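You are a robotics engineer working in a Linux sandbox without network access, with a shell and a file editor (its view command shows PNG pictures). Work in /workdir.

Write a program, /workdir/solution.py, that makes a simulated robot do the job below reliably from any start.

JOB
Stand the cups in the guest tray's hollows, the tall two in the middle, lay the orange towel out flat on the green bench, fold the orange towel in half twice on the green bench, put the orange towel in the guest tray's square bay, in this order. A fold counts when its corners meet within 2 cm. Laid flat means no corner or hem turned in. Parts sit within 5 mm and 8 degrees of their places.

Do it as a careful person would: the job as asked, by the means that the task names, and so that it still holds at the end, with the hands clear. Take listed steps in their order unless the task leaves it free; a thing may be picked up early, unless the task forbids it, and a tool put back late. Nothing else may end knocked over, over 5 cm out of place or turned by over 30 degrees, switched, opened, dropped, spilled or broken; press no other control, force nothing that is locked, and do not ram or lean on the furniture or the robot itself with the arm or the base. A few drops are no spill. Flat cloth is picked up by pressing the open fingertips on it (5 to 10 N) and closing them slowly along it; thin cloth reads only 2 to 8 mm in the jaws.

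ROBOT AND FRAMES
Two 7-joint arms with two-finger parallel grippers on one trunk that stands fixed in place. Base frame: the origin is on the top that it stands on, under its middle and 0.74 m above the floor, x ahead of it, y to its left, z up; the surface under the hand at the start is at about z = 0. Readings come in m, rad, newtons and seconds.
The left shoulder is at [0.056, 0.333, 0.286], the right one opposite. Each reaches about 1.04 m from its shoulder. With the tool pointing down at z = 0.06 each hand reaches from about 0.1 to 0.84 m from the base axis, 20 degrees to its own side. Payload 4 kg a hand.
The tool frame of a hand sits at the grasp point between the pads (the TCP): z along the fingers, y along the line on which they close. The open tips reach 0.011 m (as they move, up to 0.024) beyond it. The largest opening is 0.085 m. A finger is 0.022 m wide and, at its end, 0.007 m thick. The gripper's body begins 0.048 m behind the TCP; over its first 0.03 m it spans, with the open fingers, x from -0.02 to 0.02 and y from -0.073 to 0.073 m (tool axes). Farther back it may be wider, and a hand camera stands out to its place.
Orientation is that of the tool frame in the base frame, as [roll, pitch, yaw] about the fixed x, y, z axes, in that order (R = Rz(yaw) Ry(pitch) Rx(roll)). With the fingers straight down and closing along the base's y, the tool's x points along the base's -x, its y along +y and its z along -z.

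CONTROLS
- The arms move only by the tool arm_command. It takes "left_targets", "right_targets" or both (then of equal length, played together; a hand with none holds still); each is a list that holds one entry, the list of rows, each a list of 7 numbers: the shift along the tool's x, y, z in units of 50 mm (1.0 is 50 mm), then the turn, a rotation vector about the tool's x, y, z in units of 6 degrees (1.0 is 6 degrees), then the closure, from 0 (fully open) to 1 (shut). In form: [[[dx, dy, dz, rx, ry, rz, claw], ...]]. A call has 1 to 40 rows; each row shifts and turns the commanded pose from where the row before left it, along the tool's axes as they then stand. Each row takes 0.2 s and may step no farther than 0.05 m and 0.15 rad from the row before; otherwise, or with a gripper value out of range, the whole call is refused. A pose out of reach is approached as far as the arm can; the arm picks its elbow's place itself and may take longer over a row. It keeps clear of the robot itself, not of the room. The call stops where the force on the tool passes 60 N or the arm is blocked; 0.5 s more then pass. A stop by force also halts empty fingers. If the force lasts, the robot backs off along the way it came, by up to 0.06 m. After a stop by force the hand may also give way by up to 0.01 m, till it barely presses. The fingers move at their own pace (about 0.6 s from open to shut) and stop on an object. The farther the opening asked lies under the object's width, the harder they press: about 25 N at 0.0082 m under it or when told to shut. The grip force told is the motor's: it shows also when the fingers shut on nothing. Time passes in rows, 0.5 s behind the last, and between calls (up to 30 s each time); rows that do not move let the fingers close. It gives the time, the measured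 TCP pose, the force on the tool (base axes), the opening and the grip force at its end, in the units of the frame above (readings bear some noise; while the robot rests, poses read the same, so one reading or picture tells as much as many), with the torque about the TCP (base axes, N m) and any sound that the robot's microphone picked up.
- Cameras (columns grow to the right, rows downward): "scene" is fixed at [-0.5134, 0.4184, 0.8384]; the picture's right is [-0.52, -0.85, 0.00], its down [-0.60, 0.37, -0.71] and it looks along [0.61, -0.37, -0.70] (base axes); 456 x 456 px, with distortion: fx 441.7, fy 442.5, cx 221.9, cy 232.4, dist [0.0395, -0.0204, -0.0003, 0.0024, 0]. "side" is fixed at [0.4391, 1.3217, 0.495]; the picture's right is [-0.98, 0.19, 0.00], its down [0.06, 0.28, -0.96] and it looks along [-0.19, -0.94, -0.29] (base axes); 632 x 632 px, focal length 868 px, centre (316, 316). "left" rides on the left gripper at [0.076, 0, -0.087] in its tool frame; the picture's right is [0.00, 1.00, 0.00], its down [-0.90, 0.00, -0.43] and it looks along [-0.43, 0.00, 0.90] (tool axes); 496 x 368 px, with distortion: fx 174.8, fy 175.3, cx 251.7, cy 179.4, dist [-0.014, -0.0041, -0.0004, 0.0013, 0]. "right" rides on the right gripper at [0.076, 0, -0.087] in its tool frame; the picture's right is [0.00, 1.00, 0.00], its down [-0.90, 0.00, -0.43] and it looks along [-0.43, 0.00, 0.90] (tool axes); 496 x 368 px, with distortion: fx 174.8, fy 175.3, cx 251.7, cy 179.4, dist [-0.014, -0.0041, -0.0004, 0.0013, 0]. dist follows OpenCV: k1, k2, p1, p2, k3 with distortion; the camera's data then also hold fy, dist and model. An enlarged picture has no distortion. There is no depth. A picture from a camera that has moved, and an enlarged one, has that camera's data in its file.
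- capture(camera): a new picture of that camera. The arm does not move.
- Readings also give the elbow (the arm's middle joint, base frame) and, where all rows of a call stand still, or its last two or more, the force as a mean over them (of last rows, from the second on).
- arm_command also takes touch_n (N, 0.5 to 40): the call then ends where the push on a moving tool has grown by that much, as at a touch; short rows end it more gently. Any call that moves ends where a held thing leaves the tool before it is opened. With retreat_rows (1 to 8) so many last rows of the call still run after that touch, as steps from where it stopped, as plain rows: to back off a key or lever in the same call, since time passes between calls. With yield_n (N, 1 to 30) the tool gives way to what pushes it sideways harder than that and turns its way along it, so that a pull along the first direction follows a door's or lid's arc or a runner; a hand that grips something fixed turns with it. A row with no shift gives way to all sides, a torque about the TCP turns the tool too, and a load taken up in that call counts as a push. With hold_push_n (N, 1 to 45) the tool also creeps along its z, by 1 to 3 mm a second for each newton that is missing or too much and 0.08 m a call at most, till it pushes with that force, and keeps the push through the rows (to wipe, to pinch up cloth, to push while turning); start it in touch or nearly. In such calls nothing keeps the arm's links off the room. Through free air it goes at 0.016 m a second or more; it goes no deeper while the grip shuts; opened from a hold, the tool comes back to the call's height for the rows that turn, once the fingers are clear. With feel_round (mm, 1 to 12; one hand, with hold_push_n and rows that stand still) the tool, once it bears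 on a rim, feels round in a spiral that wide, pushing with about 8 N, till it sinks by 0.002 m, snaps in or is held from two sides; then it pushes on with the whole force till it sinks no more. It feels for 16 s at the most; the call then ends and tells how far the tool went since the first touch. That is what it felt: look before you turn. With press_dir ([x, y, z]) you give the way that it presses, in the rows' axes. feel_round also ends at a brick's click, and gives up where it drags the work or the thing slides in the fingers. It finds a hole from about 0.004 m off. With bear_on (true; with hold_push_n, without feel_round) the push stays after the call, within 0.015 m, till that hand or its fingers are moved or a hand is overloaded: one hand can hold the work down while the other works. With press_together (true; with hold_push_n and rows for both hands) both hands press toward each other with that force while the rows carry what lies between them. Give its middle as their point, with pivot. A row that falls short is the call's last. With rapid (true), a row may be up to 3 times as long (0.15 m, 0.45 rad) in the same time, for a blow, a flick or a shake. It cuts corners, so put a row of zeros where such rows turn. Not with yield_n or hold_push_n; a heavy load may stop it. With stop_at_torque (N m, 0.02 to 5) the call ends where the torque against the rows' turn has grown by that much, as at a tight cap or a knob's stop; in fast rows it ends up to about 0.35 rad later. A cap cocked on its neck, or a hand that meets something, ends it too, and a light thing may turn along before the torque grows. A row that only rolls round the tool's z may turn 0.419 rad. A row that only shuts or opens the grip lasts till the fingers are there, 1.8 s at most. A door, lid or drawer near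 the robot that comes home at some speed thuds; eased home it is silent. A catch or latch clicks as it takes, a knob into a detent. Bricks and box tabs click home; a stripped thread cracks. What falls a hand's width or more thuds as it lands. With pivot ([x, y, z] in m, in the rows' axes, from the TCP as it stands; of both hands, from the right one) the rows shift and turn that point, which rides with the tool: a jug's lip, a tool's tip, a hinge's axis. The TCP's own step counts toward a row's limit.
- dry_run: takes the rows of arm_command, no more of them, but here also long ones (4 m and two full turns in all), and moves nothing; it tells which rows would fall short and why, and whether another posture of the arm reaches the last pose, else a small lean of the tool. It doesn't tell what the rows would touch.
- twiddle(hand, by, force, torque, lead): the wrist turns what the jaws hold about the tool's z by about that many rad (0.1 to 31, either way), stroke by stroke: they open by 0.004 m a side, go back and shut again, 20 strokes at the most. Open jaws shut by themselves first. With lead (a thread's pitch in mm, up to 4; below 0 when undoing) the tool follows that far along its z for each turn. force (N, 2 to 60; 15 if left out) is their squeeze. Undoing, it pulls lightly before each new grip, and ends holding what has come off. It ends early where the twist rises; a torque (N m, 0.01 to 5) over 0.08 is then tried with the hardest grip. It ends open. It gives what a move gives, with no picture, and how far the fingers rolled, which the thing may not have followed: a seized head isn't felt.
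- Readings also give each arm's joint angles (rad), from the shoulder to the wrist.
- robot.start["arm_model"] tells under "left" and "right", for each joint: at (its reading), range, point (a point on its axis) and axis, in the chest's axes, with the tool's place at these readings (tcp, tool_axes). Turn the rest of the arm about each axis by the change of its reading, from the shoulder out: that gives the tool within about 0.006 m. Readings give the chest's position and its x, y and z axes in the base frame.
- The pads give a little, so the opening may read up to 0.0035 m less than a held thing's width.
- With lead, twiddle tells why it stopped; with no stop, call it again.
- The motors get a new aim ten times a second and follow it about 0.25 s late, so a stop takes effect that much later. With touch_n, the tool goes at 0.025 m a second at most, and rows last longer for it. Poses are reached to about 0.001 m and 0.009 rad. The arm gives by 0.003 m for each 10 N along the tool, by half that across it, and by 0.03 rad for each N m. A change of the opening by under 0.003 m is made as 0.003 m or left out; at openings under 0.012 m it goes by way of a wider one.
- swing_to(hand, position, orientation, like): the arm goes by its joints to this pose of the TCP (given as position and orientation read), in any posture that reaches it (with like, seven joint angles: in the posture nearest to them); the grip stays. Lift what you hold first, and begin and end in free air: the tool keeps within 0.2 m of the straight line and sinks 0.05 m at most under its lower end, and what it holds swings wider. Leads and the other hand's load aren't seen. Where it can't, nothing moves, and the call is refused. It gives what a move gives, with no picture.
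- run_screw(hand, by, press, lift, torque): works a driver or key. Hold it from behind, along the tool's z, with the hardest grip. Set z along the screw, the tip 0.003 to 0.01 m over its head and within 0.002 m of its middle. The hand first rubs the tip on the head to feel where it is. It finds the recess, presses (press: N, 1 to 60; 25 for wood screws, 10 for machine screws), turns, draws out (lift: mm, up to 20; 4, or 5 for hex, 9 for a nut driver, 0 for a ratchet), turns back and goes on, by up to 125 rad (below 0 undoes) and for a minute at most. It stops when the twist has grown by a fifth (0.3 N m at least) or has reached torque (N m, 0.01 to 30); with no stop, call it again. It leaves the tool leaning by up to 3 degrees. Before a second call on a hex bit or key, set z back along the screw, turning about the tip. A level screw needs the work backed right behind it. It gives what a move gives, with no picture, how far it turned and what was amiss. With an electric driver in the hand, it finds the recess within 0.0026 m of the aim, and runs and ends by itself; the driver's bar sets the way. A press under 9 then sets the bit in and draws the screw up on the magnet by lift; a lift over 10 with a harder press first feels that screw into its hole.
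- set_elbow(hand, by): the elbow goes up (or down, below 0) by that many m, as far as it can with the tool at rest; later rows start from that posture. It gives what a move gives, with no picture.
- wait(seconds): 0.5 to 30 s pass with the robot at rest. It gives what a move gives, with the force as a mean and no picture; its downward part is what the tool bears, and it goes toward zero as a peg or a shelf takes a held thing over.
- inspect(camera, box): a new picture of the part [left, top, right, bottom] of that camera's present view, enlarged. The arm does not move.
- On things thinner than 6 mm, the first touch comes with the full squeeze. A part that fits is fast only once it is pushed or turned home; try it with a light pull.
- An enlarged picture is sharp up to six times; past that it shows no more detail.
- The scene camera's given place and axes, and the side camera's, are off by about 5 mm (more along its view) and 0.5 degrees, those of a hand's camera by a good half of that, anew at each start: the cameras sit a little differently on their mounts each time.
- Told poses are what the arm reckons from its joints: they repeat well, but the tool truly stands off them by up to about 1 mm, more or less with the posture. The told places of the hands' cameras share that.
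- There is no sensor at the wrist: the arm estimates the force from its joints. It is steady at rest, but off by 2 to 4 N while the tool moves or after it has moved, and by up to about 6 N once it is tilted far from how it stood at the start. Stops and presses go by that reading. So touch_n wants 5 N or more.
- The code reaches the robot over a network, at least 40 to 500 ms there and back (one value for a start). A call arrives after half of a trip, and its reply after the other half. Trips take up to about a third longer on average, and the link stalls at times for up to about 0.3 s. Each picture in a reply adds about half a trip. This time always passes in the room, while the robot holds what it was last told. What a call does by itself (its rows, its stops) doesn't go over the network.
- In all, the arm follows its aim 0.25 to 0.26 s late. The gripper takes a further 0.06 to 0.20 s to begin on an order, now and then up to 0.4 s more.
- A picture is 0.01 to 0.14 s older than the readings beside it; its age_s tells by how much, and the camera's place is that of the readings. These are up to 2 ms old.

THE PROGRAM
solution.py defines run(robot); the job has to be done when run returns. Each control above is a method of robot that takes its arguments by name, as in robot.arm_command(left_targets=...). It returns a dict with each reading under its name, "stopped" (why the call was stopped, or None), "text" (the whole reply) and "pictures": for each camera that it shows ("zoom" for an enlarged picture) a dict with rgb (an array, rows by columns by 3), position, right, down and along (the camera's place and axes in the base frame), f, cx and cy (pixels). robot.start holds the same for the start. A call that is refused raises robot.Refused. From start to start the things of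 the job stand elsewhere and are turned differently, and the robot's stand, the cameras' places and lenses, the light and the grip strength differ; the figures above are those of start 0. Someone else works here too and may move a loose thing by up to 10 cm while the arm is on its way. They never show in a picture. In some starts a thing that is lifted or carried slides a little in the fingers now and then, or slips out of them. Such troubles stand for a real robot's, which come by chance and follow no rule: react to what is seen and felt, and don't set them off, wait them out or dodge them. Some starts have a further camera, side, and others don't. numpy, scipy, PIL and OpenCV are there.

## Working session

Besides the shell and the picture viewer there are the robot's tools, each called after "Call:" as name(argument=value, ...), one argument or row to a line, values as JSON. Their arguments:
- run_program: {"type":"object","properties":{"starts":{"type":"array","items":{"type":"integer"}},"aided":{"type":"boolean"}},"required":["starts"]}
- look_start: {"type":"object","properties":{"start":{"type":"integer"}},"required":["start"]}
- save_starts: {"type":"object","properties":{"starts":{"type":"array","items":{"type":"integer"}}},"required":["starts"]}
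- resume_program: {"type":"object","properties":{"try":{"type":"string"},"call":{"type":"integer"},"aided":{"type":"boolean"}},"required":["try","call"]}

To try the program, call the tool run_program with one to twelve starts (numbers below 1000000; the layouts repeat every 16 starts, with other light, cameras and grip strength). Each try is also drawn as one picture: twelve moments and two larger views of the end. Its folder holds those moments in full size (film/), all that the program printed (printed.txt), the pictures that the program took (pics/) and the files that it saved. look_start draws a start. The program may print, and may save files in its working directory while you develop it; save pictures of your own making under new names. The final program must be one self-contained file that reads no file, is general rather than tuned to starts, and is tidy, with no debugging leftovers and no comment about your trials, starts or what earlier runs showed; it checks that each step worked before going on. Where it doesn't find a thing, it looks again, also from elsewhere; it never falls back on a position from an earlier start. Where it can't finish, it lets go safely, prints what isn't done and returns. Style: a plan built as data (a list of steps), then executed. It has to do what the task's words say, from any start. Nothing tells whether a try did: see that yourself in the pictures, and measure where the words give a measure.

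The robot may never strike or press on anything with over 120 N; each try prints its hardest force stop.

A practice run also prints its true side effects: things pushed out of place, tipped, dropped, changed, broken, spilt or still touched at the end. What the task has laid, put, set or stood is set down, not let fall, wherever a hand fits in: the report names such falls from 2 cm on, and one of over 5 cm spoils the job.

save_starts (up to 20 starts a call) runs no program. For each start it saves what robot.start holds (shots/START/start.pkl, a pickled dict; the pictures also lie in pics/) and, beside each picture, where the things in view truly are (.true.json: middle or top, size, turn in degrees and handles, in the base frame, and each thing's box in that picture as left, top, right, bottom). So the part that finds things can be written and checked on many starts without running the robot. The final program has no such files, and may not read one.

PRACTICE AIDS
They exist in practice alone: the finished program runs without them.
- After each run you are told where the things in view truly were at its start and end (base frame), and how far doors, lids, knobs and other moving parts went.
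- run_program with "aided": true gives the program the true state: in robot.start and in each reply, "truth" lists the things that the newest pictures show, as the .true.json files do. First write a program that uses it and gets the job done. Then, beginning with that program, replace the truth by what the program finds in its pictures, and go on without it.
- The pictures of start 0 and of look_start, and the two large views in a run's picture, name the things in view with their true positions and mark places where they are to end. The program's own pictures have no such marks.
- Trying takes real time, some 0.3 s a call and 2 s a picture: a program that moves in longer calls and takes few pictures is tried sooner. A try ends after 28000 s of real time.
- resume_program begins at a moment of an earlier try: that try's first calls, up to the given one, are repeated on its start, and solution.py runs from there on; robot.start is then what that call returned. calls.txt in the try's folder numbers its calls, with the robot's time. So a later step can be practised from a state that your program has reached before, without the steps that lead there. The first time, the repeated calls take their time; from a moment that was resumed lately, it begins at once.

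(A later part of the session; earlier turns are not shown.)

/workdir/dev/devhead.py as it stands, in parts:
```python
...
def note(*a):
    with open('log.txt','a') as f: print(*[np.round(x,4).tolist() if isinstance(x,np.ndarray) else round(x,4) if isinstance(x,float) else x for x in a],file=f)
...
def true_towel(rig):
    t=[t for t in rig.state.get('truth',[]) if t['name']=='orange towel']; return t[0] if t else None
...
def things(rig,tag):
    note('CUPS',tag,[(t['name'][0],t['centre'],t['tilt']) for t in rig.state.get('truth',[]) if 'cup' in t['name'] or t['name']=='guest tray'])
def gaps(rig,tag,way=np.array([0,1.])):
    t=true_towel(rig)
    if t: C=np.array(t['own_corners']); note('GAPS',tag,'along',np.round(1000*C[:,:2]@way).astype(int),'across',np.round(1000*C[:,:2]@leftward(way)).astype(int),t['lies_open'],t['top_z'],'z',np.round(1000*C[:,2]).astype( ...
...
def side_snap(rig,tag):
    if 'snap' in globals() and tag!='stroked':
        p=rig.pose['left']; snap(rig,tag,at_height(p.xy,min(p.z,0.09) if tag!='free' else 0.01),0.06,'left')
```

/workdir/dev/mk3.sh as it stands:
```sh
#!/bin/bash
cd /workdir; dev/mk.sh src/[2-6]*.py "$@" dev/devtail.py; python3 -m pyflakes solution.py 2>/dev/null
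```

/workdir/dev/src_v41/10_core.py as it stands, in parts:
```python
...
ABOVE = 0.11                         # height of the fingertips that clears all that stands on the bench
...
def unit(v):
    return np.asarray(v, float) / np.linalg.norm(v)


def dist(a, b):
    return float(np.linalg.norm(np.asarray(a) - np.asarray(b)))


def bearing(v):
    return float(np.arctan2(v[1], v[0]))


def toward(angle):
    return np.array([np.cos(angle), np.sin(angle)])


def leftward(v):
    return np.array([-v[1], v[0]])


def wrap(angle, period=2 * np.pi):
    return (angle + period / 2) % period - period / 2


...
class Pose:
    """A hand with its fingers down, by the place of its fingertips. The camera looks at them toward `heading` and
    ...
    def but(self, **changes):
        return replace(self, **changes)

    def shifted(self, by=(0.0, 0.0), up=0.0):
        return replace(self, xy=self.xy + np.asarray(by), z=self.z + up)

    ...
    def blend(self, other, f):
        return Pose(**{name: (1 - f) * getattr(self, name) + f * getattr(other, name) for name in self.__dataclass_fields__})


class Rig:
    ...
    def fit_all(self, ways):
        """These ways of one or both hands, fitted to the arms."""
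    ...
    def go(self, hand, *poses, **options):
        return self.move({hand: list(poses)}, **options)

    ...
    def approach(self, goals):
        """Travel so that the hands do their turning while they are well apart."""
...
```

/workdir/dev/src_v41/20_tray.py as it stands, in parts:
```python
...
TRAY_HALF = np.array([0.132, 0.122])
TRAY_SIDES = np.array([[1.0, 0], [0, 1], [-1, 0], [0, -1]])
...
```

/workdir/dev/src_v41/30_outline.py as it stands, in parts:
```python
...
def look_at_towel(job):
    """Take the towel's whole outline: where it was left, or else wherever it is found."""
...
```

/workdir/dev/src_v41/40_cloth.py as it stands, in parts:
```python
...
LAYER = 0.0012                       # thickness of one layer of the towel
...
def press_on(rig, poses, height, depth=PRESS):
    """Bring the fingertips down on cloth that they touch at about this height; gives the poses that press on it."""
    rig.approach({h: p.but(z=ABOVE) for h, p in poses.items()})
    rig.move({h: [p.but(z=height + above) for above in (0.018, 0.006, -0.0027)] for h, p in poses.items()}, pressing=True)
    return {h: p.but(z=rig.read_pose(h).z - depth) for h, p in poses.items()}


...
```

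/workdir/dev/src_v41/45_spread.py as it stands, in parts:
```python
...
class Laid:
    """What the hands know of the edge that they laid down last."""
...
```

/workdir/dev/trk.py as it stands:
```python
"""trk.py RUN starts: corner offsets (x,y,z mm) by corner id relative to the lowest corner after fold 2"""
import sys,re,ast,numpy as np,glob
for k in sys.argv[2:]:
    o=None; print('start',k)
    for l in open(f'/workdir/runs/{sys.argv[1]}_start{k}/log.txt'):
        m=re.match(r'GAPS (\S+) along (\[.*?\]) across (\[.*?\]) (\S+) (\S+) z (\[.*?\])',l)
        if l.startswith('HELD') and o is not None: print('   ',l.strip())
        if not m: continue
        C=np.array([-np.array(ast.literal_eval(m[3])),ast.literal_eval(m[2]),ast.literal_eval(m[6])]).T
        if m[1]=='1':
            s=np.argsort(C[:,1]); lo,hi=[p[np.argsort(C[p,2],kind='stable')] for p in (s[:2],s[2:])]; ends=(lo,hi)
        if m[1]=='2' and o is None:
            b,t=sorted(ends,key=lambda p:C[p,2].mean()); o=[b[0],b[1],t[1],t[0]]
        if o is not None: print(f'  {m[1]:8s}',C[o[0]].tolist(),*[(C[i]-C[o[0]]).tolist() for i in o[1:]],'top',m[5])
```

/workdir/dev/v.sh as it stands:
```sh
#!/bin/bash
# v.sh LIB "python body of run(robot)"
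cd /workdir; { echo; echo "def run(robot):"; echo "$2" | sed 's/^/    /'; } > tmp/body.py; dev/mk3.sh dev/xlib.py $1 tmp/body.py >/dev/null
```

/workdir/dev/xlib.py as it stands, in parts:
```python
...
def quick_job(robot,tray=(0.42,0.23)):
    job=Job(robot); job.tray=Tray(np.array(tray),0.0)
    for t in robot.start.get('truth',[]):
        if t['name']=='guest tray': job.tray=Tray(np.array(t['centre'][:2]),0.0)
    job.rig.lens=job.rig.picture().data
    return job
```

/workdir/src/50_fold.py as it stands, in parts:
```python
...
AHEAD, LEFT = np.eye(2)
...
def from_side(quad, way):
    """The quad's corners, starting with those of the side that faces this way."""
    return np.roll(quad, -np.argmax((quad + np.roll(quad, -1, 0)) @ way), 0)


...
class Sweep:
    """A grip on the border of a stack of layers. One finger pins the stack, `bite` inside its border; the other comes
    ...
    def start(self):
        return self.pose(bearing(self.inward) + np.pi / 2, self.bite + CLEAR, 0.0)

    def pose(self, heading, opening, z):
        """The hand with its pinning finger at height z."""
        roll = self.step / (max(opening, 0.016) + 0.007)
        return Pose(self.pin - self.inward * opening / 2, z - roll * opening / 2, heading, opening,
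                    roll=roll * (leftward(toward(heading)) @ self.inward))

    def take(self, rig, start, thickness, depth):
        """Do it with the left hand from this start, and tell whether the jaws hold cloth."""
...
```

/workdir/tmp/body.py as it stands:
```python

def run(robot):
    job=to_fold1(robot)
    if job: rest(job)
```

View /workdir/tmp/m.png

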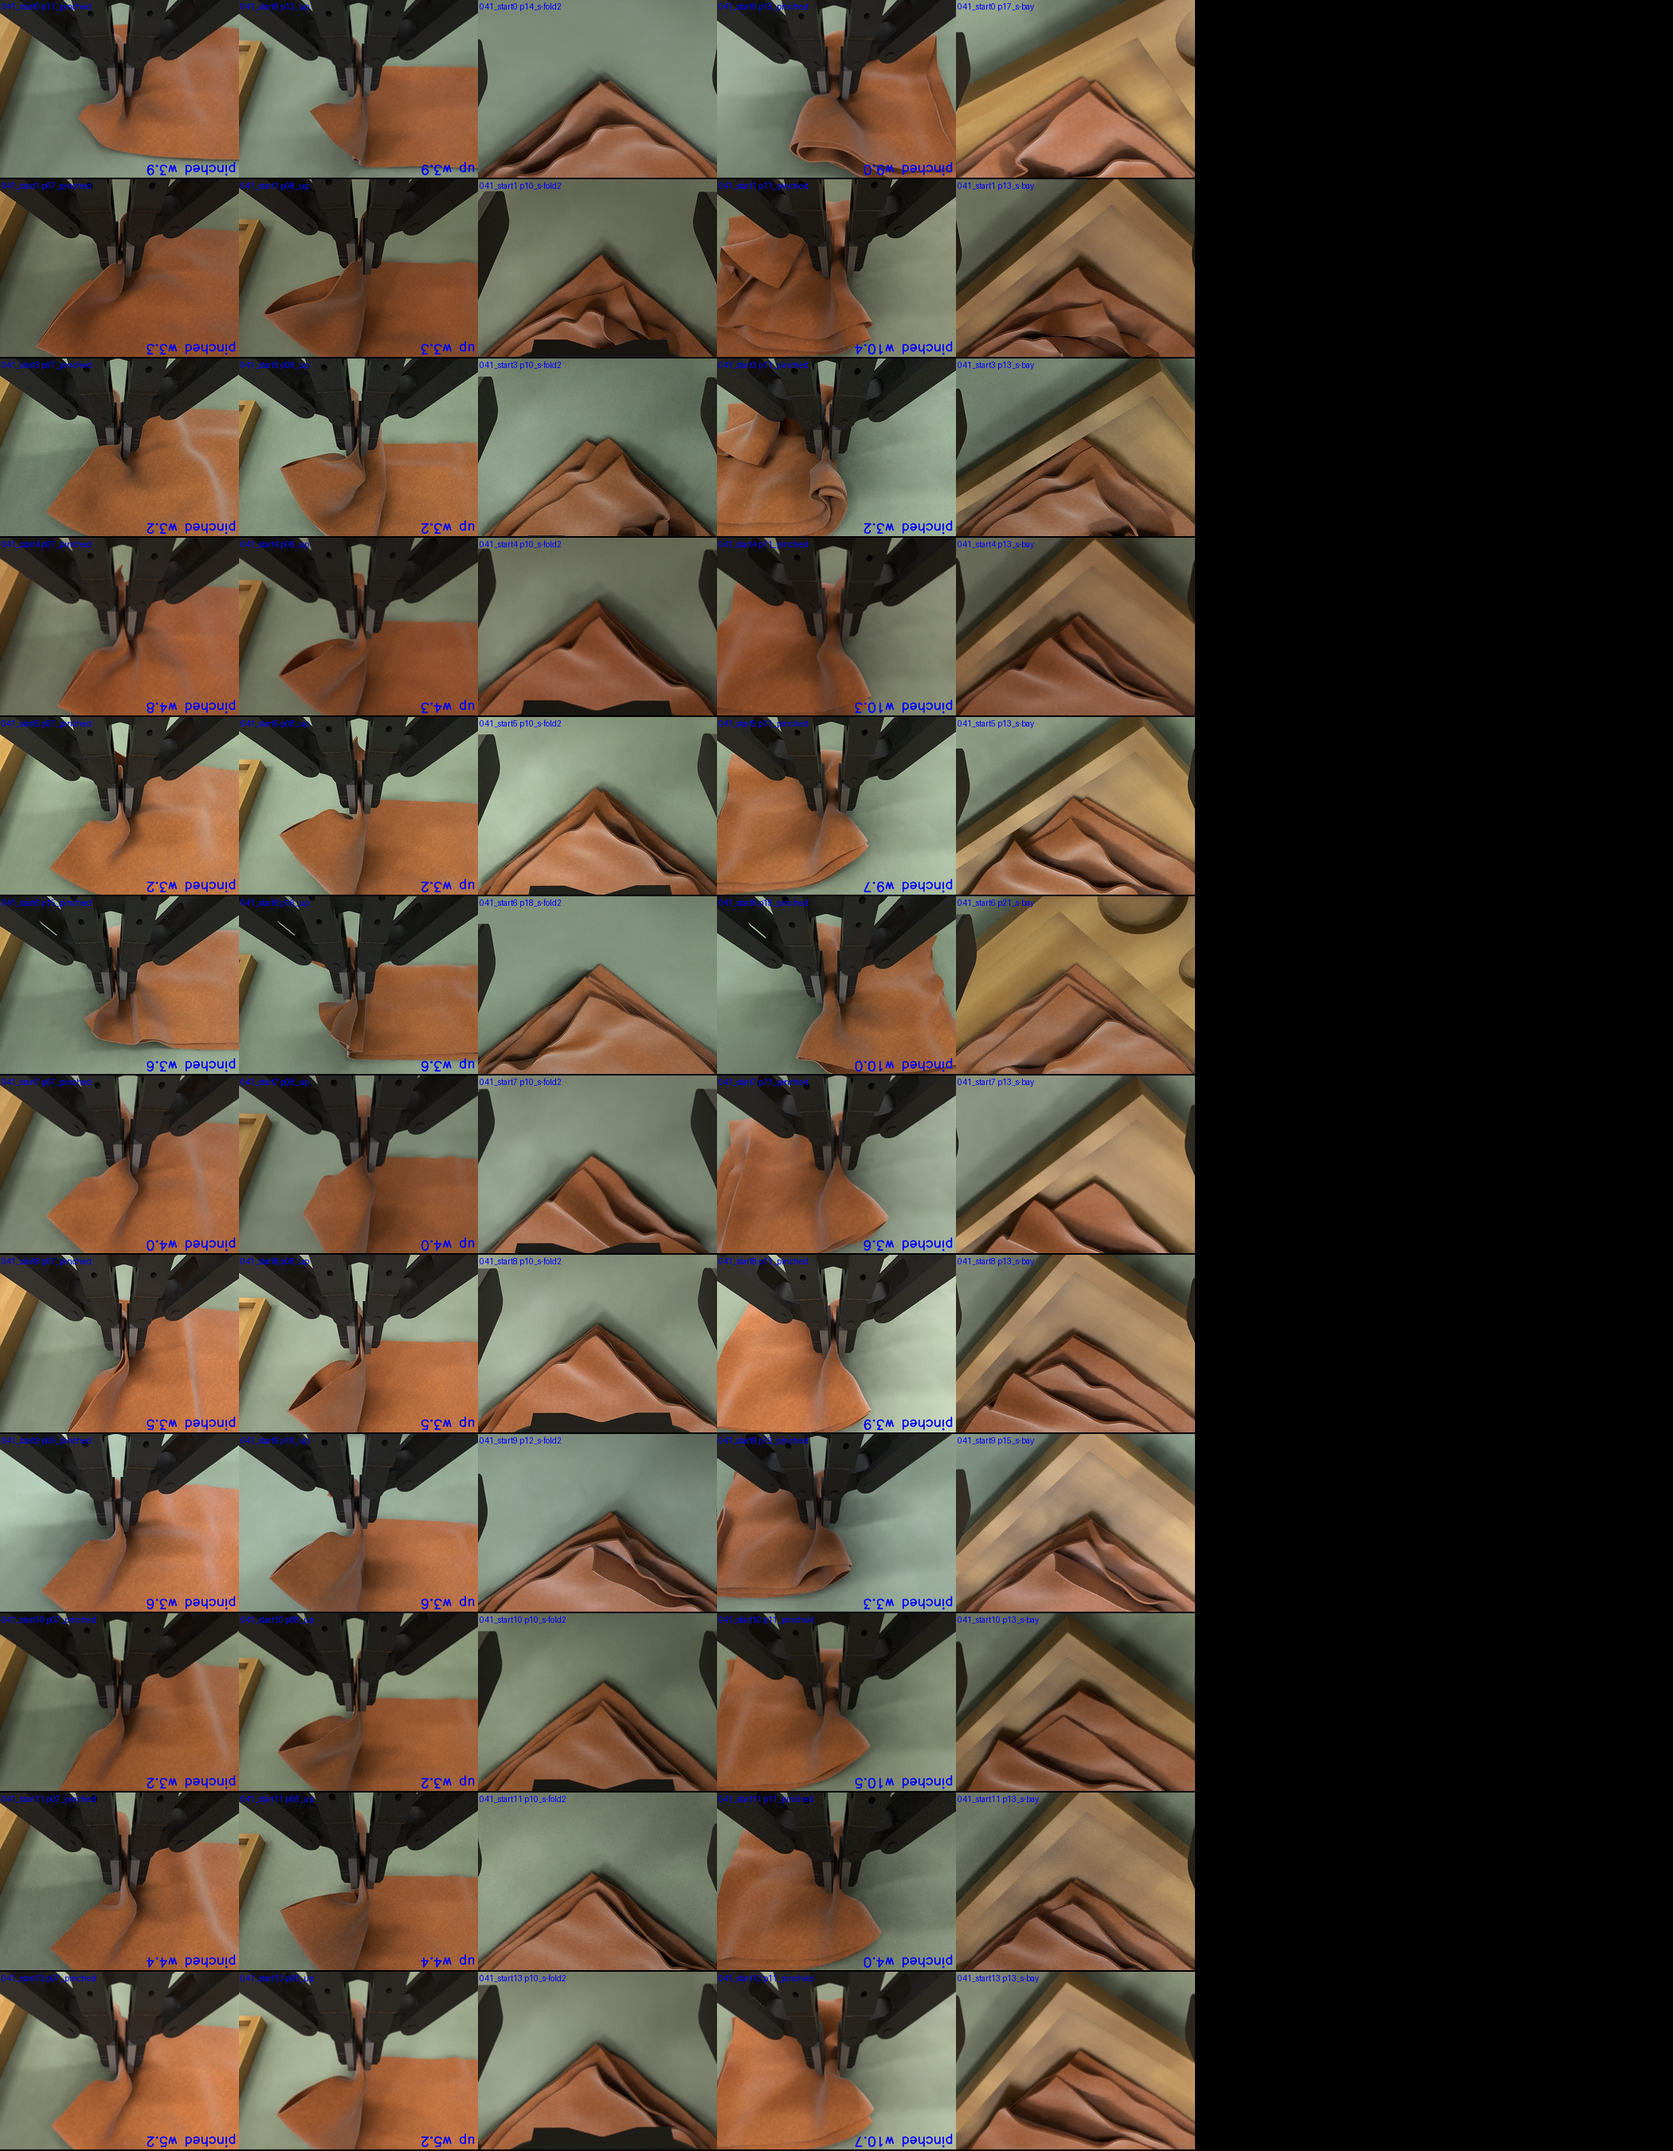

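```bash
cd /workdir && cat dev/xlib.py dev/callno.py; for k in 4 8 10 11 13; do python3 dev/callno.py 041_start$k 2 2>&1 | tail -2; done; tail -32 runs/041_start8/calls.txt | cut -c1-150; cat src/20_tray.py | head -60
```

```text
# ---- experiment helpers
def snap(rig,tag,look,half,cam='right'):
    position,axes=rig.measured(cam); lens=rig.lens
    pts=look+half*np.array(list(product((-1,1),(-1,1),(-0.5,0.5))))
    seen=(pts-position-axes@CAMERA_PLACE)@axes@CAMERA_AXES
    px=[lens['cx'],lens['cy']]+lens['f']*seen[:,:2]/np.maximum(seen[:,2:],0.02)
    size=np.array(lens['rgb'].shape[1::-1]); low=np.clip(px.min(0),0,size-40); high=np.clip(px.max(0),low+40,size)
    d=rig.call('inspect',camera=cam,box=[int(v) for v in (*low,*high)])['pictures']['zoom']
    COUNT[0]+=1; im=np.ascontiguousarray(np.asarray(d['rgb'])[...,::-1]); cv2.putText(im,f'{tag} w{1000*rig.width("left"):.1f}',(5,25),0,0.9,(255,0,0),2); cv2.imwrite(f'p{COUNT[0]:02d}_{tag}.png',im)
def quick_job(robot,tray=(0.42,0.23)):
    job=Job(robot); job.tray=Tray(np.array(tray),0.0)
    for t in robot.start.get('truth',[]):
        if t['name']=='guest tray': job.tray=Tray(np.array(t['centre'][:2]),0.0)
    job.rig.lens=job.rig.picture().data
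    return job
import sys,glob
run,tag=sys.argv[1:3]
for d in sorted(glob.glob(f'/workdir/runs/{run}_start*'),key=lambda d:int(d.split('start')[1])):
    t=None; out=[]; calls=[l.split() for l in open(d+'/calls.txt') if l[0].isdigit()]
    for l in open(d+'/log.txt'):
        if l.startswith('  t'): t=float(l.split()[1])
        if l.startswith('TOWEL '+tag+' '): out.append(next((f'{c[0]}({c[1]}s)' for c in calls if float(c[1])>t and c[3]=='inspect'),None))
    print(d.split('/')[-1],out)
34 106.7 s arm_command
35 111.0 s arm_command
36 113.8 s arm_command
37 117.3 s arm_command
38 120.6 s arm_command
39 123.7 s arm_command
40 127.8 s arm_command
41 128.1 s inspect
42 131.3 s arm_command
43 133.1 s arm_command
44 137.3 s arm_command
45 137.5 s inspect
46 139.8 s arm_command
47 140.0 s inspect
48 142.9 s arm_command
49 146.4 s arm_command
50 151.3 s arm_command
51 154.3 s arm_command
52 154.6 s inspect
53 161.0 s arm_command
54 161.2 s inspect
55 164.7 s arm_command
56 166.4 s arm_command
57 170.7 s arm_command
58 170.9 s inspect
59 174.6 s arm_command
60 178.4 s arm_command
61 181.8 s arm_command
62 188.0 s arm_command
63 188.2 s inspect
64 192.6 s arm_command
65 192.9 s inspect

# ---------------------------------------------------------------- seeing the tray

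TRAY_HALF = np.array([0.132, 0.122])
TRAY_SIDES = np.array([[1.0, 0], [0, 1], [-1, 0], [0, -1]])
TRAY_TOP, HOLLOW_FLOOR, BAY_FLOOR = 0.018, 0.01, 0.006
BAY, BAY_HALF = np.array([0.032, 0.0]), np.array([0.09, 0.11])
HOLLOWS = ((-0.094, -0.027, 0.0175), (-0.094, 0.027, 0.0175), (-0.094, -0.088, 0.0225), (-0.094, 0.088, 0.0225))  # x, y, radius


@dataclass(frozen=True)
class Tray:
    """The tray, by its middle and the direction from its hollows to its bay."""
    centre: np.ndarray
    yaw: float

    @property
    def axes(self):
        return np.array([toward(self.yaw), leftward(toward(self.yaw))])

    @property
    def bay(self):
        return self.place(BAY)

    def place(self, local):
        return self.centre + np.asarray(local) @ self.axes

    def local(self, xy):
        return (xy - self.centre) @ self.axes.T

    def covers(self, xy, margin):
        return np.all(np.abs(self.local(xy)) < TRAY_HALF + margin, axis=-1)

    def in_bay(self, xy, margin):
        return np.all(np.abs(self.local(xy) - BAY) < BAY_HALF + margin, axis=-1)

    def floor(self, xy):
        """The height at which a cup would stand at this place."""
        if min(dist(self.local(xy), hollow[:2]) for hollow in HOLLOWS) < 0.006:
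            return HOLLOW_FLOOR
        return BAY_FLOOR if self.in_bay(xy, -0.01) else TRAY_TOP if self.covers(xy, 0.0) else 0.0


def spot_tray(picture, centre):
    """The wooden rectangle of the tray's size on the green bench, roughly; or None."""
    view = TopView(picture, centre, 0.48, TRAY_TOP, 0.004)
    wood = view.seen & (view.red > 0.2) & (view.red < 0.46) & (view.yellow > 0.1)
    offsets, best = view.cell * (np.stack(np.indices((101, 101)), axis=-1) - 50), (0.55, None)
    for yaw in np.radians(range(0, 180, 3)):
        covers = Tray(np.zeros(2), yaw).covers
        rim, round_it = covers(offsets, 0) & ~covers(offsets, -0.016), covers(offsets, 0.02) & ~covers(offsets, 0.004)
        score = cv2.filter2D(np.float32(wood), -1, np.float32(rim / rim.sum() - round_it / round_it.sum()), borderType=cv2.BORDER_CONSTANT)
        if score.max() > best[0]:
            best = score.max(), Tray(view.grid.reshape(-1, 2)[score.argmax()], yaw)
    return best[1]


def tray_border(picture, tray, search):
    """Where wood meets bench near the tray's sides in an enlarged picture, as rows of column, row, height and side."""
    rows, out = [], np.arange(-search - 0.004, search + 0.004, 0.0004)
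```

```bash
cd /workdir && python3 dev/callno.py 041 fold2; python3 dev/callno.py 041 fold1; python3 dev/trk.py 041 4 5 6 8 10 11 13
```

```text
041_start0 ['72(226.4s)']
041_start1 ['51(156.7s)']
041_start3 ['52(157.4s)']
041_start4 ['53(142.4s)']
041_start5 ['51(151.6s)']
041_start6 ['94(253.6s)']
041_start7 ['52(146.0s)']
041_start8 ['52(154.6s)']
041_start9 ['63(191.3s)']
041_start10 ['53(146.7s)']
041_start11 ['51(158.1s)']
041_start13 ['51(148.1s)']
041_start0 ['61(198.3s)']
041_start1 ['40(128.6s)']
041_start3 ['41(131.0s)']
041_start4 ['44(120.8s)']
041_start5 ['40(124.1s)']
041_start6 ['81(225.5s)']
041_start7 ['41(121.1s)']
041_start8 ['41(128.1s)']
041_start9 ['52(165.7s)']
041_start10 ['44(125.0s)']
041_start11 ['40(129.1s)']
041_start13 ['40(122.1s)']
start 4
  2        [482, -218, 1] [6, 0, 1] [6, 0, 3] [1, 2, 12] top 0.018
    HELD [0.0103]
  pinched  [478, -224, 1] [6, -1, 1] [6, -1, 2] [1, 0, 10] top 0.027
  lifted   [511, -30, 1] [6, -1, 1] [6, -1, 3] [8, 9, 8] top 0.069
  laid     [513, 155, 7] [4, -1, 1] [5, 4, 4] [10, 16, 9] top 0.038
  bay      [513, 156, 7] [4, -1, 1] [5, 4, 4] [10, 16, 9] top 0.022
start 5
  2        [481, -218, 1] [6, 2, 0] [0, 0, 2] [1, 9, 14] top 0.021
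    HELD [0.0097]
  pinched  [485, -223, 1] [6, 3, 0] [1, 1, 1] [1, 10, 13] top 0.03
  lifted   [526, -21, 1] [5, 4, 0] [2, 1, 1] [3, 18, 6] top 0.073
  laid     [527, 166, 7] [5, 6, 0] [0, 4, 2] [3, 25, 10] top 0.043
  bay      [527, 166, 7] [5, 5, 0] [-4, 14, 4] [6, 52, 6] top 0.034
start 6
  2        [358, -222, 1] [8, -1, 4] [10, -2, 5] [14, 6, 12] top 0.024
    HELD [0.01]
  pinched  [358, -228, 1] [8, 0, 4] [10, -2, 5] [10, 8, 10] top 0.026
  lifted   [336, -38, 1] [9, -1, 4] [10, -2, 5] [10, 9, 11] top 0.053
  laid     [336, 157, 7] [8, 0, 4] [9, -1, 5] [7, 12, 11] top 0.036
  bay      [336, 158, 7] [8, 0, 4] [11, 5, 5] [7, 34, 15] top 0.037
start 8
  2        [483, -211, 2] [4, -4, 1] [3, -4, 5] [4, -3, 11] top 0.02
    HELD [0.0039]
  pinched  [473, -224, 2] [3, -4, 1] [2, -3, 5] [4, 0, 10] top 0.032
  lifted   [515, -21, 1] [3, -4, 1] [3, 0, 4] [4, 4, 9] top 0.077
  laid     [512, 159, 8] [2, 0, 2] [1, 6, 6] [4, 12, 10] top 0.044
  bay      [512, 160, 9] [1, 0, 2] [-2, 14, 10] [14, 43, 4] top 0.028
start 10
  2        [483, -219, 1] [5, -2, 3] [-2, 6, 7] [-2, 9, 9] top 0.018
    HELD [0.0105]
  pinched  [488, -220, 1] [4, -1, 1] [-2, 5, 5] [-3, 8, 7] top 0.027
  lifted   [513, -55, 1] [4, -2, 3] [-1, 14, 6] [8, 35, 8] top 0.053
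  laid     [516, 138, 7] [3, -1, 5] [-2, 19, 5] [8, 44, 8] top 0.037
  bay      [516, 138, 7] [3, -1, 5] [-3, 19, 5] [15, 60, 6] top 0.029
start 11
  2        [489, -161, 2] [-4, 2, -1] [-3, -3, 7] [-6, 3, 9] top 0.021
    HELD [0.004]
  pinched  [488, -161, 2] [-3, 3, -1] [-4, -3, 7] [-6, 4, 8] top 0.032
  lifted   [514, 17, 2] [-3, 3, -1] [-7, 0, 6] [-6, 6, 8] top 0.063
  laid     [513, 214, 8] [-1, -2, -1] [-6, 3, 7] [-4, 9, 10] top 0.044
  bay      [513, 217, 9] [-1, -3, -2] [-6, 6, 7] [3, 27, 7] top 0.028
start 13
  2        [482, -214, 1] [4, 0, 2] [1, -2, 5] [-3, 7, 12] top 0.02
    HELD [0.0107]
  pinched  [486, -219, 1] [3, -1, 1] [0, -4, 5] [0, 8, 10] top 0.033
  lifted   [517, -34, 2] [3, 1, 1] [2, 1, 7] [5, 20, 8] top 0.071
  laid     [515, 145, 7] [2, 8, 5] [4, 14, 8] [8, 36, 11] top 0.043
  bay      [515, 146, 7] [1, 8, 5] [2, 20, 7] [15, 55, 12] top 0.026
```

```bash
cd /workdir && cp -r src dev/src_v42 && cp dev/src_v41/50_fold.py src/50_fold.py && cat > dev/x10.py <<'EOF'

def packet_job(robot,folds=2):
    job=quick_job(robot); job.folds=folds
    t=true_towel(job.rig); job.towel_left=(np.array(t['centre'][:2]),0.14 if folds==2 else 0.18)
    C=np.array(t['own_corners']); job.laid=Laid(job.work,-np.sign(C[:,0].mean()-t['centre'][0]),False)
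    look_at_towel(job); return job
def tilted(pose, way, tilt):
    return pose.but(roll=-tilt * (leftward(toward(pose.heading)) @ way))
def carry(job,bite=0.028,over=0.04,zend=0.016,rel='open',aside=0.0,depth=0.004,tilt=0.6,clear=None):
    rig=job.rig; note('VAR',bite,over,zend,rel,aside)
    way = max(TRAY_SIDES @ job.tray.axes, key=lambda side: side @ LEFT)
    a, b, c, d = from_side(job.towel.quad, way)
    aside*=job.laid.onward
    sweep = Sweep((a + b) / 2+aside*unit(b-a), leftward(unit(b - a)), bite, 2 * LAYER)
    lifted = Pose(sweep.pin + 0.02 * way, 0.015, sweep.start.heading, 0.0)
    end = Pose(job.tray.bay + way * (dist(a + b, c + d) / 4 - bite + 0.004)+aside*leftward(way), zend,
               lifted.heading + wrap(bearing(-way) - bearing(sweep.inward)), 0.0)
    rim = (end.xy - job.tray.centre) @ way + TRAY_HALF[1]
    if rel=='open':
        apart=end.shifted(way*0.02).but(opening=0.05); off=[end.blend(apart,f) for f in (0.25,0.5,0.75,1,1,1)]+[apart.shifted(up=0.02),apart.shifted(up=0.08)]
    if rel=='tilt':
        end=tilted(end,way,tilt); o=0.03
        apart=end.shifted(-way*o/2*np.cos(tilt),o/2*np.sin(tilt)).but(opening=o); out=apart.shifted(way*(bite+0.004),0.006)
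        off=[end.blend(apart,f) for f in (0.33,0.66,1,1,1)]+[out,out.shifted(up=0.03),out.shifted(up=0.08).but(roll=0.0)]
    poses = rig.fit_all({"left": [sweep.start, lifted] + [end.shifted(-way * run).but(z=z,roll=f*end.roll) for run, z,f in (
        (rim + 0.04, over,0), (rim - 0.03, over,0.5), (0.04, 0.028,1), (0, zend,1))]+off})["left"]
    if not sweep.take(rig, poses[0], 2.7 * LAYER, depth): return
    job.towel_left = job.tray.bay, 0.14
    rig.go("left", *poses[1:3], step=0.015); gaps(rig, 'up')
    rig.go("left", *poses[3:4], step=0.015); gaps(rig, 'over'); side_snap(rig,'over')
    rig.go("left", *poses[4:6], step=0.015); gaps(rig, 'laid'); side_snap(rig,'laid')
    rig.go("left", *poses[6:-2], step=0.01); gaps(rig, 'open'); side_snap(rig,'open')
    rig.go("left", *poses[-2:], step=0.015); gaps(rig, 'free')
def finish(job):
    look_at_towel(job); things(job.rig,'end')
EOF
sed -i 's/^def gaps(rig,tag,way=np.array(\[0,1.\])):/def gaps(rig,tag,way=np.array([0,1.])):/' dev/devtail.py
cat > dev/trk.py <<'EOF'
"""trk.py RUNPREFIX [starts]: corner offsets (x,y,z mm) by corner id relative to the lowest corner after fold 2"""
import sys,re,ast,numpy as np,glob
ds=[d for r in sys.argv[1].split(',') for d in sorted(glob.glob(f'/workdir/runs/{r}*'),key=lambda d:int(d.split('start')[1])) if len(sys.argv)<3 or d.split('start')[1] in sys.argv[2:]]
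for d in ds:
    o=None; print(d.split('/')[-1]); ends=None
    for l in open(d+'/log.txt'):
        m=re.match(r'GAPS (\S+) along (\[.*?\]) across (\[.*?\]) (\S+) (\S+) z (\[.*?\])',l)
        if (l.startswith(('HELD','VAR','BAY','TROUBLE','SIZE')) and (o is not None or ends is not None)) or 'Error' in l: print('   ',l.strip())
        if not m: continue
        C=np.array([-np.array(ast.literal_eval(m[3])),ast.literal_eval(m[2]),ast.literal_eval(m[6])]).T
        if m[1]=='1':
            s=np.argsort(C[:,1]); lo,hi=[p[np.argsort(C[p,2],kind='stable')] for p in (s[:2],s[2:])]; ends=(lo,hi); o=None
            print('  fold1   ',*[(C[p[1]]-C[p[0]]).tolist() for p in ends])
        if m[1]=='2' and o is None:
            if ends is None: o=np.argsort(C[:,2],kind='stable')
            else: b,t=sorted(ends,key=lambda p:C[p,2].mean()); o=[b[0],b[1],t[1],t[0]]
        if o is not None:
            D=C[:,None]-C; print(f'  {m[1]:8s}',C[o[0]].tolist(),*[(C[i]-C[o[0]]).tolist() for i in o[1:]],'top',m[5],f'gap {np.linalg.norm(D,axis=-1).max():.0f}/{np.linalg.norm(D[...,:2],axis=-1).max():.0f}')
EOF
dev/v.sh dev/x10.py "job=packet_job(robot); carry(job); finish(job)"
```

```text
(no output)
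```

Call:
resume_program(
  try="041_start10",
  call=53,
  aided=true,
)

```text
start 10: the program ran to its end; ended at 183 s after 17 calls; force stops 0; side effects: none; picture: runs/043_start10/film.png
truly, at the start (base frame, m): low tasting cup middle [0.24, 0.305, 0.014], turned 94.0 degrees; tall aroma cup middle [0.233, 0.245, 0.025], turned -179.0 degrees; tall aroma cup middle [0.215, 0.121, 0.025], turned -152.0 degrees; low tasting cup middle [0.048, 0.151, 0.014], turned 37.0 degrees; orange towel middle [0.375, -0.149, 0.015], its own corners [[0.401, -0.065, 0.002], [0.353, -0.127, 0.001], [0.272, -0.215, 0.001], [0.48, -0.139, 0.002]], 24% lying open; green bench top [0.345, -0.195, 0.0], turned -90.0 degrees; guest tray's square bay top [0.452, 0.23, 0.006], turned -90.0 degrees; guest tray middle [0.42, 0.23, 0.009], turned -90.0 degrees
truly, at the end (base frame, m): low tasting cup middle [0.24, 0.305, 0.014], turned 94.0 degrees; tall aroma cup middle [0.233, 0.245, 0.025], turned -179.0 degrees; tall aroma cup middle [0.215, 0.121, 0.025], turned -152.0 degrees; low tasting cup middle [0.048, 0.151, 0.014], turned 37.0 degrees; orange towel middle [0.456, 0.222, 0.011], its own corners [[0.519, 0.167, 0.015], [0.52, 0.15, 0.007], [0.524, 0.152, 0.011], [0.52, 0.164, 0.013]], 27% lying open; green bench top [0.345, -0.195, 0.0], turned -90.0 degrees; guest tray's square bay top [0.452, 0.23, 0.006], turned -90.0 degrees; folded teal t-shirt middle [0.33, -0.61, 0.031], turned -89.0 degrees; folded teal t-shirt middle [0.34, -0.606, 0.01], turned -91.0 degrees; guest tray middle [0.42, 0.23, 0.009], turned -90.0 degrees; teal t-shirt middle [0.629, -0.624, 0.032], its own corners (two of the hem, then the upper outer ends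) [[0.611, -0.685, 0.007], [0.605, -0.625, 0.006], [0.609, -0.542, 0.006], [0.662, -0.693, 0.006]], the middle of its top edge [0.649, -0.57, 0.011], 22% lying open; bamboo basket middle [0.62, -0.63, 0.03], turned -90.0 degrees
```

```bash
cd /workdir; python3 dev/trk.py 043;  python3 dev/rs.py 4 480 043
```

```text
043_start10
  2        [483, -219, 1] [5, -2, 3] [-2, 6, 7] [-2, 9, 9] top 0.018 gap 14/13
    SIZE [140, 140, 136, 139] [7, 1, 4, 3]
    VAR 0.028 0.04 0.016 open 0.0
    HELD [0.0045]
  pinched  [475, -228, 1] [4, -2, 1] [-1, 5, 5] [-1, 9, 7] top 0.023 gap 13/12
  up       [517, -42, 1] [4, -2, 2] [0, 8, 5] [-1, 10, 7] top 0.055 gap 14/13
  over     [520, 24, 1] [4, -1, 2] [0, 9, 5] [-2, 12, 7] top 0.056 gap 15/14
  laid     [520, 149, 7] [4, 2, 4] [0, 14, 6] [-1, 16, 8] top 0.032 gap 18/16
  open     [520, 150, 7] [4, 2, 4] [0, 14, 6] [-1, 17, 8] top 0.028 gap 19/17
  free     [520, 150, 7] [4, 2, 4] [0, 14, 6] [-1, 17, 8] top 0.028 gap 19/17
  bay      [520, 150, 7] [4, 2, 4] [0, 14, 6] [-1, 17, 8] top 0.028 gap 19/17
    SIZE [137, 139, 144, 140] [2, 6, 3, 3]
    BAY [1, -10] [4, -8] -1
043_start10 2=14(z18) [-2,5,3 6,-2,7 9,-2,9] VAR 0.028 0.04 0.016 open 0.0 H4.5 pinched=13(z23) up=14(z55) over=15(z56) laid=18(z32) open=19(z28) free=19(z28) bay=19(z28) [2,4,4 14,0,6 17,-1,8] BAY [1, -10] [4, -8] -1
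```

```bash
cd /workdir && cat >> dev/x10.py <<'EOF'
def open_corner(job):
    c=from_side(job.towel.quad,-LEFT)[:2]; return c[np.argmin(c[:,0]*job.laid.onward)]
def comb(job,pin,way,floor,h=0.003,depth=0.002,tag='combed'):
    rig=job.rig; sweep=Sweep(pin,-way,0.0,-h)
    start=sweep.pose(bearing(way)+np.pi/2,0.016,0.0)
    start=rig.fit_all({'left':[start,sweep.pose(start.heading,0.085,0.0)]})['left'][0]
    low=press_on(rig,{'left':start},floor+2.7*LAYER+abs(start.roll)*0.008,depth)['left']
    z=low.z-abs(start.roll)*0.008
    ps=[sweep.pose(start.heading,o,z).but(lean=start.lean) for o in np.linspace(0.016,0.085,13)]
    rig.go('left',*ps,ps[-1],ps[-1].shifted(up=depth),ps[-1].shifted(up=0.01),ps[-1].shifted(up=0.04),ps[-1].shifted(up=0.1)); gaps(rig,tag)
def brush(job,a,b,z,tag='brushed',opening=0.0,across=True):
    rig=job.rig; hd=bearing(b-a)+across*np.pi/2
    ps=rig.fit_all({'left':[Pose(p,h,hd,opening) for p,h in ((a,ABOVE),(a,z+0.02),(a,z),(b,z),(b,z+0.08))]})['left']
    rig.approach({'left':ps[0]}); rig.go('left',*ps[1:],step=0.015); gaps(rig,tag)
EOF
dev/v.sh dev/x10.py "job=packet_job(robot); C=open_corner(job); u=unit(C-job.towel.centre)
side_snap(job.rig,'a')
comb(job,C-0.085*u,u,0.0); look_at_towel(job); corner=corner_view(job,C,0.004); cv2.imwrite('p50_s-a.png',np.asarray(corner.data['rgb'])[...,::-1])
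carry(job); look_at_towel(job); C=open_corner(job); u=unit(C-job.towel.centre)
comb(job,C-0.085*u,u,BAY_FLOOR); finish(job); corner=corner_view(job,C,0.01); cv2.imwrite('p51_s-a.png',np.asarray(corner.data['rgb'])[...,::-1])"
```

```text
(no output)
```

Call:
resume_program(
  try="041_start10",
  call=53,
  aided=true,
)

```text
start 10: the program ran to its end; ended at 213 s after 32 calls; force stops 0; side effects: none; picture: runs/044_start10/film.png
truly, at the start (base frame, m): low tasting cup middle [0.24, 0.305, 0.014], turned 94.0 degrees; tall aroma cup middle [0.233, 0.245, 0.025], turned -179.0 degrees; tall aroma cup middle [0.215, 0.121, 0.025], turned -152.0 degrees; low tasting cup middle [0.048, 0.151, 0.014], turned 37.0 degrees; orange towel middle [0.375, -0.149, 0.015], its own corners [[0.401, -0.065, 0.002], [0.353, -0.127, 0.001], [0.272, -0.215, 0.001], [0.48, -0.139, 0.002]], 24% lying open; green bench top [0.345, -0.195, 0.0], turned -90.0 degrees; guest tray's square bay top [0.452, 0.23, 0.006], turned -90.0 degrees; guest tray middle [0.42, 0.23, 0.009], turned -90.0 degrees
truly, at the end (base frame, m): low tasting cup middle [0.24, 0.305, 0.014], turned 94.0 degrees; tall aroma cup middle [0.233, 0.245, 0.025], turned -179.0 degrees; tall aroma cup middle [0.215, 0.121, 0.025], turned -152.0 degrees; low tasting cup middle [0.048, 0.151, 0.014], turned 37.0 degrees; orange towel middle [0.453, 0.221, 0.01], its own corners [[0.515, 0.163, 0.015], [0.513, 0.144, 0.007], [0.516, 0.145, 0.01], [0.514, 0.159, 0.013]], 27% lying open; green bench top [0.345, -0.195, 0.0], turned -90.0 degrees; guest tray's square bay top [0.452, 0.23, 0.006], turned -90.0 degrees; guest tray middle [0.42, 0.23, 0.009], turned -90.0 degrees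; folded teal t-shirt middle [0.33, -0.61, 0.031], turned -89.0 degrees; folded teal t-shirt middle [0.34, -0.606, 0.01], turned -91.0 degrees; teal t-shirt middle [0.629, -0.624, 0.032], its own corners (two of the hem, then the upper outer ends) [[0.611, -0.685, 0.007], [0.605, -0.625, 0.006], [0.609, -0.542, 0.006], [0.662, -0.693, 0.006]], the middle of its top edge [0.649, -0.57, 0.011], 22% lying open; bamboo basket middle [0.62, -0.63, 0.03], turned -90.0 degrees
```

```bash
cd /workdir; python3 dev/trk.py 044;  python3 dev/rs.py 4 480 044; grep -E "^  t|GAPS" runs/044_start10/log.txt | cut -c1-110 | head -12
```

```text
044_start10
  2        [483, -219, 1] [5, -2, 3] [-2, 6, 7] [-2, 9, 9] top 0.018 gap 14/13
    SIZE [140, 141, 138, 139] [7, 2, 3, 3]
  combed   [483, -219, 1] [4, -2, 2] [-2, 6, 6] [-1, 8, 8] top 0.018 gap 13/11
  2        [483, -219, 1] [4, -2, 2] [-2, 6, 6] [-1, 8, 8] top 0.018 gap 13/11
    SIZE [141, 142, 137, 138] [7, 3, 2, 4]
    VAR 0.028 0.04 0.016 open 0.0
    HELD [0.0055]
  pinched  [474, -226, 1] [4, -3, 2] [-1, 4, 5] [0, 5, 6] top 0.022 gap 10/9
  up       [511, -47, 1] [4, -3, 3] [0, 8, 6] [0, 8, 7] top 0.057 gap 12/12
  over     [515, 18, 1] [4, -2, 3] [0, 11, 6] [2, 12, 7] top 0.057 gap 15/14
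  laid     [513, 143, 7] [4, 1, 4] [1, 15, 6] [3, 16, 8] top 0.034 gap 18/16
  open     [513, 143, 7] [3, 1, 4] [1, 16, 6] [3, 18, 8] top 0.026 gap 20/18
  free     [513, 143, 7] [3, 1, 4] [1, 16, 6] [3, 18, 8] top 0.026 gap 20/18
  bay      [513, 143, 7] [3, 1, 4] [1, 16, 6] [3, 18, 8] top 0.026 gap 20/18
    SIZE [142, 141, 142, 138] [4, 2, 3, 3]
    BAY [-1, -12] [2, -10] -2
  combed   [513, 144, 7] [3, 1, 3] [1, 15, 6] [2, 19, 8] top 0.026 gap 21/19
  bay      [513, 144, 7] [3, 1, 3] [1, 15, 6] [2, 19, 8] top 0.026 gap 21/19
    SIZE [144, 141, 143, 139] [5, 2, 3, 3]
    BAY [-2, -10] [1, -9] -2
044_start10 2=14(z18) [-2,5,3 6,-2,7 9,-2,9] combed=13(z18) 2=13(z18) [-2,4,2 6,-2,6 8,-1,8] VAR 0.028 0.04 0.016 open 0.0 H5.5 pinched=10(z22) up=12(z57) over=15(z57) laid=18(z34) open=20(z26) free=20(z26) bay=20(z26) [1,3,4 16,1,6 18,3,8] BAY [-1, -12] [2, -10] -2 combed=21(z26) bay=21(z26) [1,3,3 15,1,6 19,2,8] BAY [-2, -10] [1, -9] -2
  t 153.1 arm | l [0.4403,-0.1491,0.3402] F[-0.6,0.3,-0.5] w0.0853 g0.1 ez0.57 q[0.8,0.8,-0.3,0.5,0.2,1.8,2.4]
GAPS 2 along [-210, -219, -221, -213] across [-481, -483, -488, -481] 0.27 0.018 z [10, 1, 4, 8]
  t 156.3 arm | l [0.43,-0.1607,0.1334] F[-1.1,0.1,0.0] w0.0155 g0.2 ez0.58 q[0.9,0.8,-0.1,1.3,0.1,1.0,1.4] | 
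  t 157.9 arm | l [0.4312,-0.1621,0.0287] F[-2.1,2.3,6.1] w0.0155 g0.2 ez0.54 q[0.9,0.9,-0.1,1.4,0.1,0.7,1.4] 
  t 162.2 arm | l [0.4572,-0.1875,0.1149] F[-1.9,0.3,-0.1] w0.0853 g0.0 ez0.53 q[0.9,1.0,-0.1,0.9,0.1,1.2,1.4]
GAPS combed along [-211, -219, -221, -213] across [-482, -483, -487, -481] 0.27 0.018 z [9, 1, 3, 7]
  t 165.2 arm | l [0.4386,-0.1487,0.3413] F[-1.1,-0.9,-0.3] w0.0853 g0.1 ez0.57 q[0.8,0.8,-0.3,0.5,0.2,1.8,2.4
GAPS 2 along [-211, -219, -221, -213] across [-482, -483, -487, -481] 0.27 0.018 z [9, 1, 3, 7]
  t 171.7 arm | l [0.5268,-0.2592,0.0706] F[-2.3,-0.7,0.9] w0.0853 g0.0 ez0.43 q[0.9,1.2,0.1,0.5,-0.1,1.2,-0.1
  t 175.0 arm | l [0.4194,-0.0847,0.132] F[0.3,-0.6,0.1] w0.0425 g0.1 ez0.61 q[1.0,0.7,0.3,1.4,-0.2,1.0,-0.6] 
  t 176.5 arm | l [0.4195,-0.0856,0.0237] F[-1.4,0.7,6.0] w0.0428 g0.8 ez0.56 q[1.0,0.9,0.2,1.5,-0.3,0.7,-0.6]
  t 179.9 arm | l [0.4187,-0.1039,0.0299] F[0.3,0.5,0.1] w0.0055 g3.8 ez0.56 q[0.9,0.9,0.2,1.5,-0.3,0.7,-0.6] 
```

View /workdir/tmp/m.png

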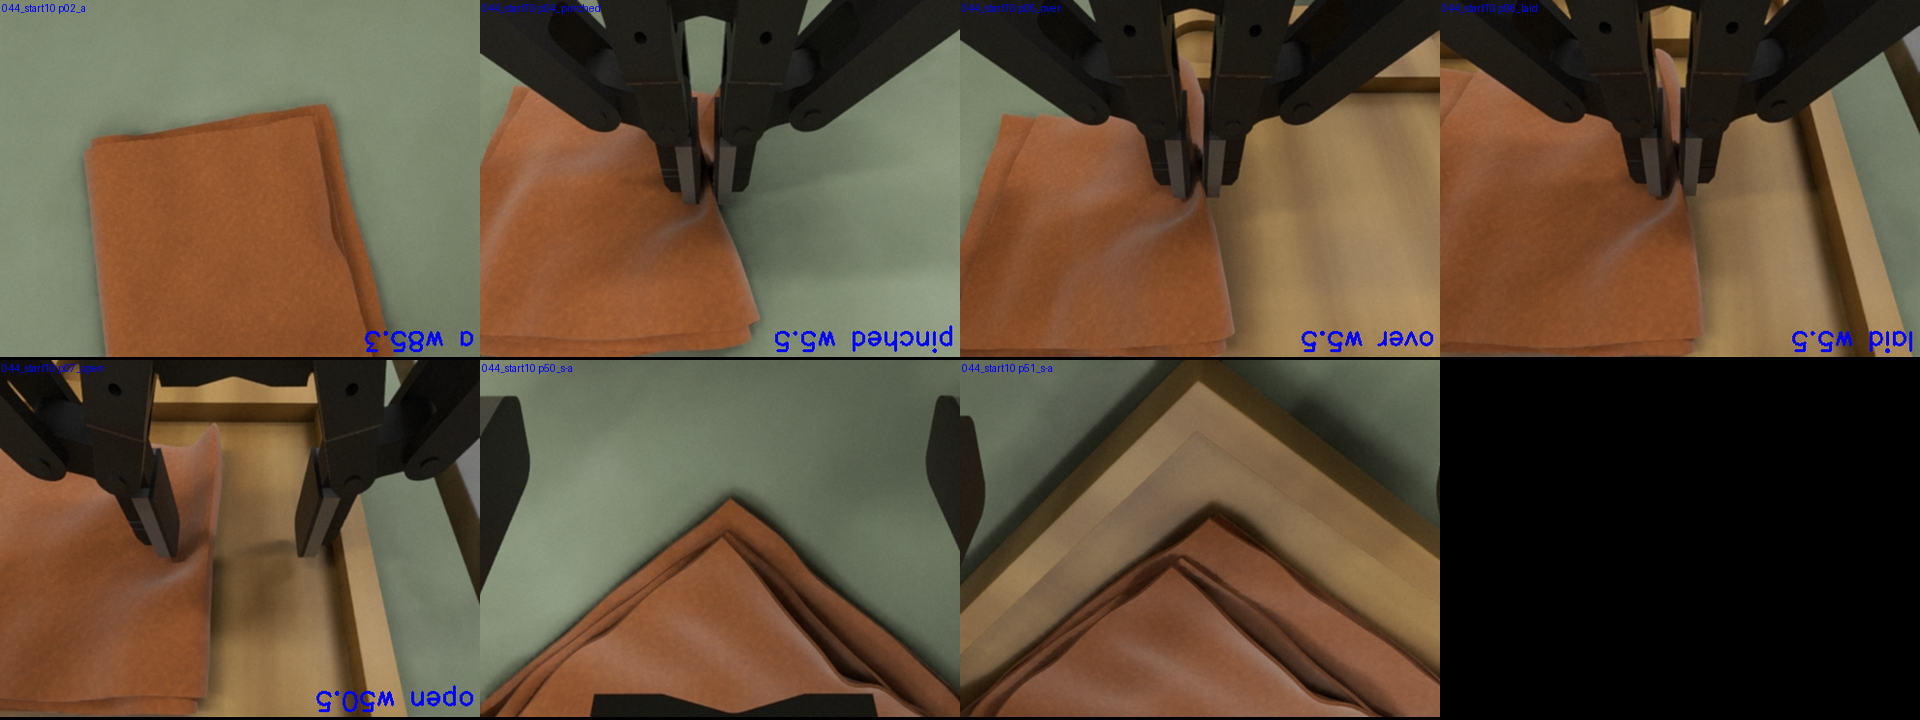

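```bash
cd /workdir && python3 - <<'EOF'
s=open('dev/x10.py').read()
s=s.replace("tilt=0.6,clear=None):","tilt=0.6,early=0,step=0.015,low=0.015):")
s=s.replace("lifted = Pose(sweep.pin + 0.02 * way, 0.015,","lifted = Pose(sweep.pin + 0.02 * way, low,")
s=s.replace("(rim + 0.04, over,0), (rim - 0.03, over,0.5)","(rim + 0.04, over,early), (rim - 0.03, over,max(early,0.5))")
s=s.replace("[sweep.start, lifted] +","[sweep.start, lifted.but(roll=early*end.roll)] +")
s=s.replace("*poses[1:3], step=0.015","*poses[1:3], step=step").replace("*poses[3:4], step=0.015); gaps(rig, 'over'); side_snap(rig,'over')","*poses[3:4], step=step); gaps(rig, 'over')").replace("*poses[4:6], step=0.015); gaps(rig, 'laid'); side_snap(rig,'laid')","*poses[4:6], step=step); gaps(rig, 'laid')")
s=s.replace("note('VAR',bite,over,zend,rel,aside)","note('VAR',bite,over,zend,rel,aside,early,step)")
open('dev/x10.py','w').write(s)
EOF
dev/v.sh dev/x10.py "job=packet_job(robot); carry(job,bite=0.02)"
```

```text
(no output)
```

Call:
resume_program(
  try="041_start10",
  call=53,
  aided=true,
)

```text
start 10: the program ran to its end; ended at 176 s after 13 calls; force stops 0; side effects: none; picture: runs/045_start10/film.png
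truly, at the start (base frame, m): low tasting cup middle [0.24, 0.305, 0.014], turned 94.0 degrees; tall aroma cup middle [0.233, 0.245, 0.025], turned -179.0 degrees; tall aroma cup middle [0.215, 0.121, 0.025], turned -152.0 degrees; low tasting cup middle [0.048, 0.151, 0.014], turned 37.0 degrees; orange towel middle [0.375, -0.149, 0.015], its own corners [[0.401, -0.065, 0.002], [0.353, -0.127, 0.001], [0.272, -0.215, 0.001], [0.48, -0.139, 0.002]], 24% lying open; green bench top [0.345, -0.195, 0.0], turned -90.0 degrees; guest tray's square bay top [0.452, 0.23, 0.006], turned -90.0 degrees; guest tray middle [0.42, 0.23, 0.009], turned -90.0 degrees
truly, at the end (base frame, m): low tasting cup middle [0.24, 0.305, 0.014], turned 94.0 degrees; tall aroma cup middle [0.233, 0.245, 0.025], turned -179.0 degrees; tall aroma cup middle [0.215, 0.121, 0.025], turned -152.0 degrees; low tasting cup middle [0.048, 0.151, 0.014], turned 37.0 degrees; orange towel middle [0.451, 0.227, 0.01], its own corners [[0.512, 0.172, 0.015], [0.512, 0.15, 0.007], [0.516, 0.15, 0.012], [0.513, 0.169, 0.012]], 28% lying open; green bench top [0.345, -0.195, 0.0], turned -90.0 degrees; guest tray's square bay top [0.452, 0.23, 0.006], turned -90.0 degrees; guest tray middle [0.42, 0.23, 0.009], turned -90.0 degrees; folded teal t-shirt middle [0.33, -0.61, 0.031], turned -89.0 degrees; folded teal t-shirt middle [0.34, -0.606, 0.01], turned -91.0 degrees; red tape gun middle [0.254, 0.552, 0.029], turned 5.0 degrees; teal t-shirt middle [0.629, -0.624, 0.032], its own corners (two of the hem, then the upper outer ends) [[0.611, -0.685, 0.007], [0.605, -0.625, 0.006], [0.609, -0.542, 0.006], [0.662, -0.693, 0.006]], the middle of its top edge [0.649, -0.57, 0.011], 22% lying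 open; bamboo basket middle [0.62, -0.63, 0.03], turned -90.0 degrees
```

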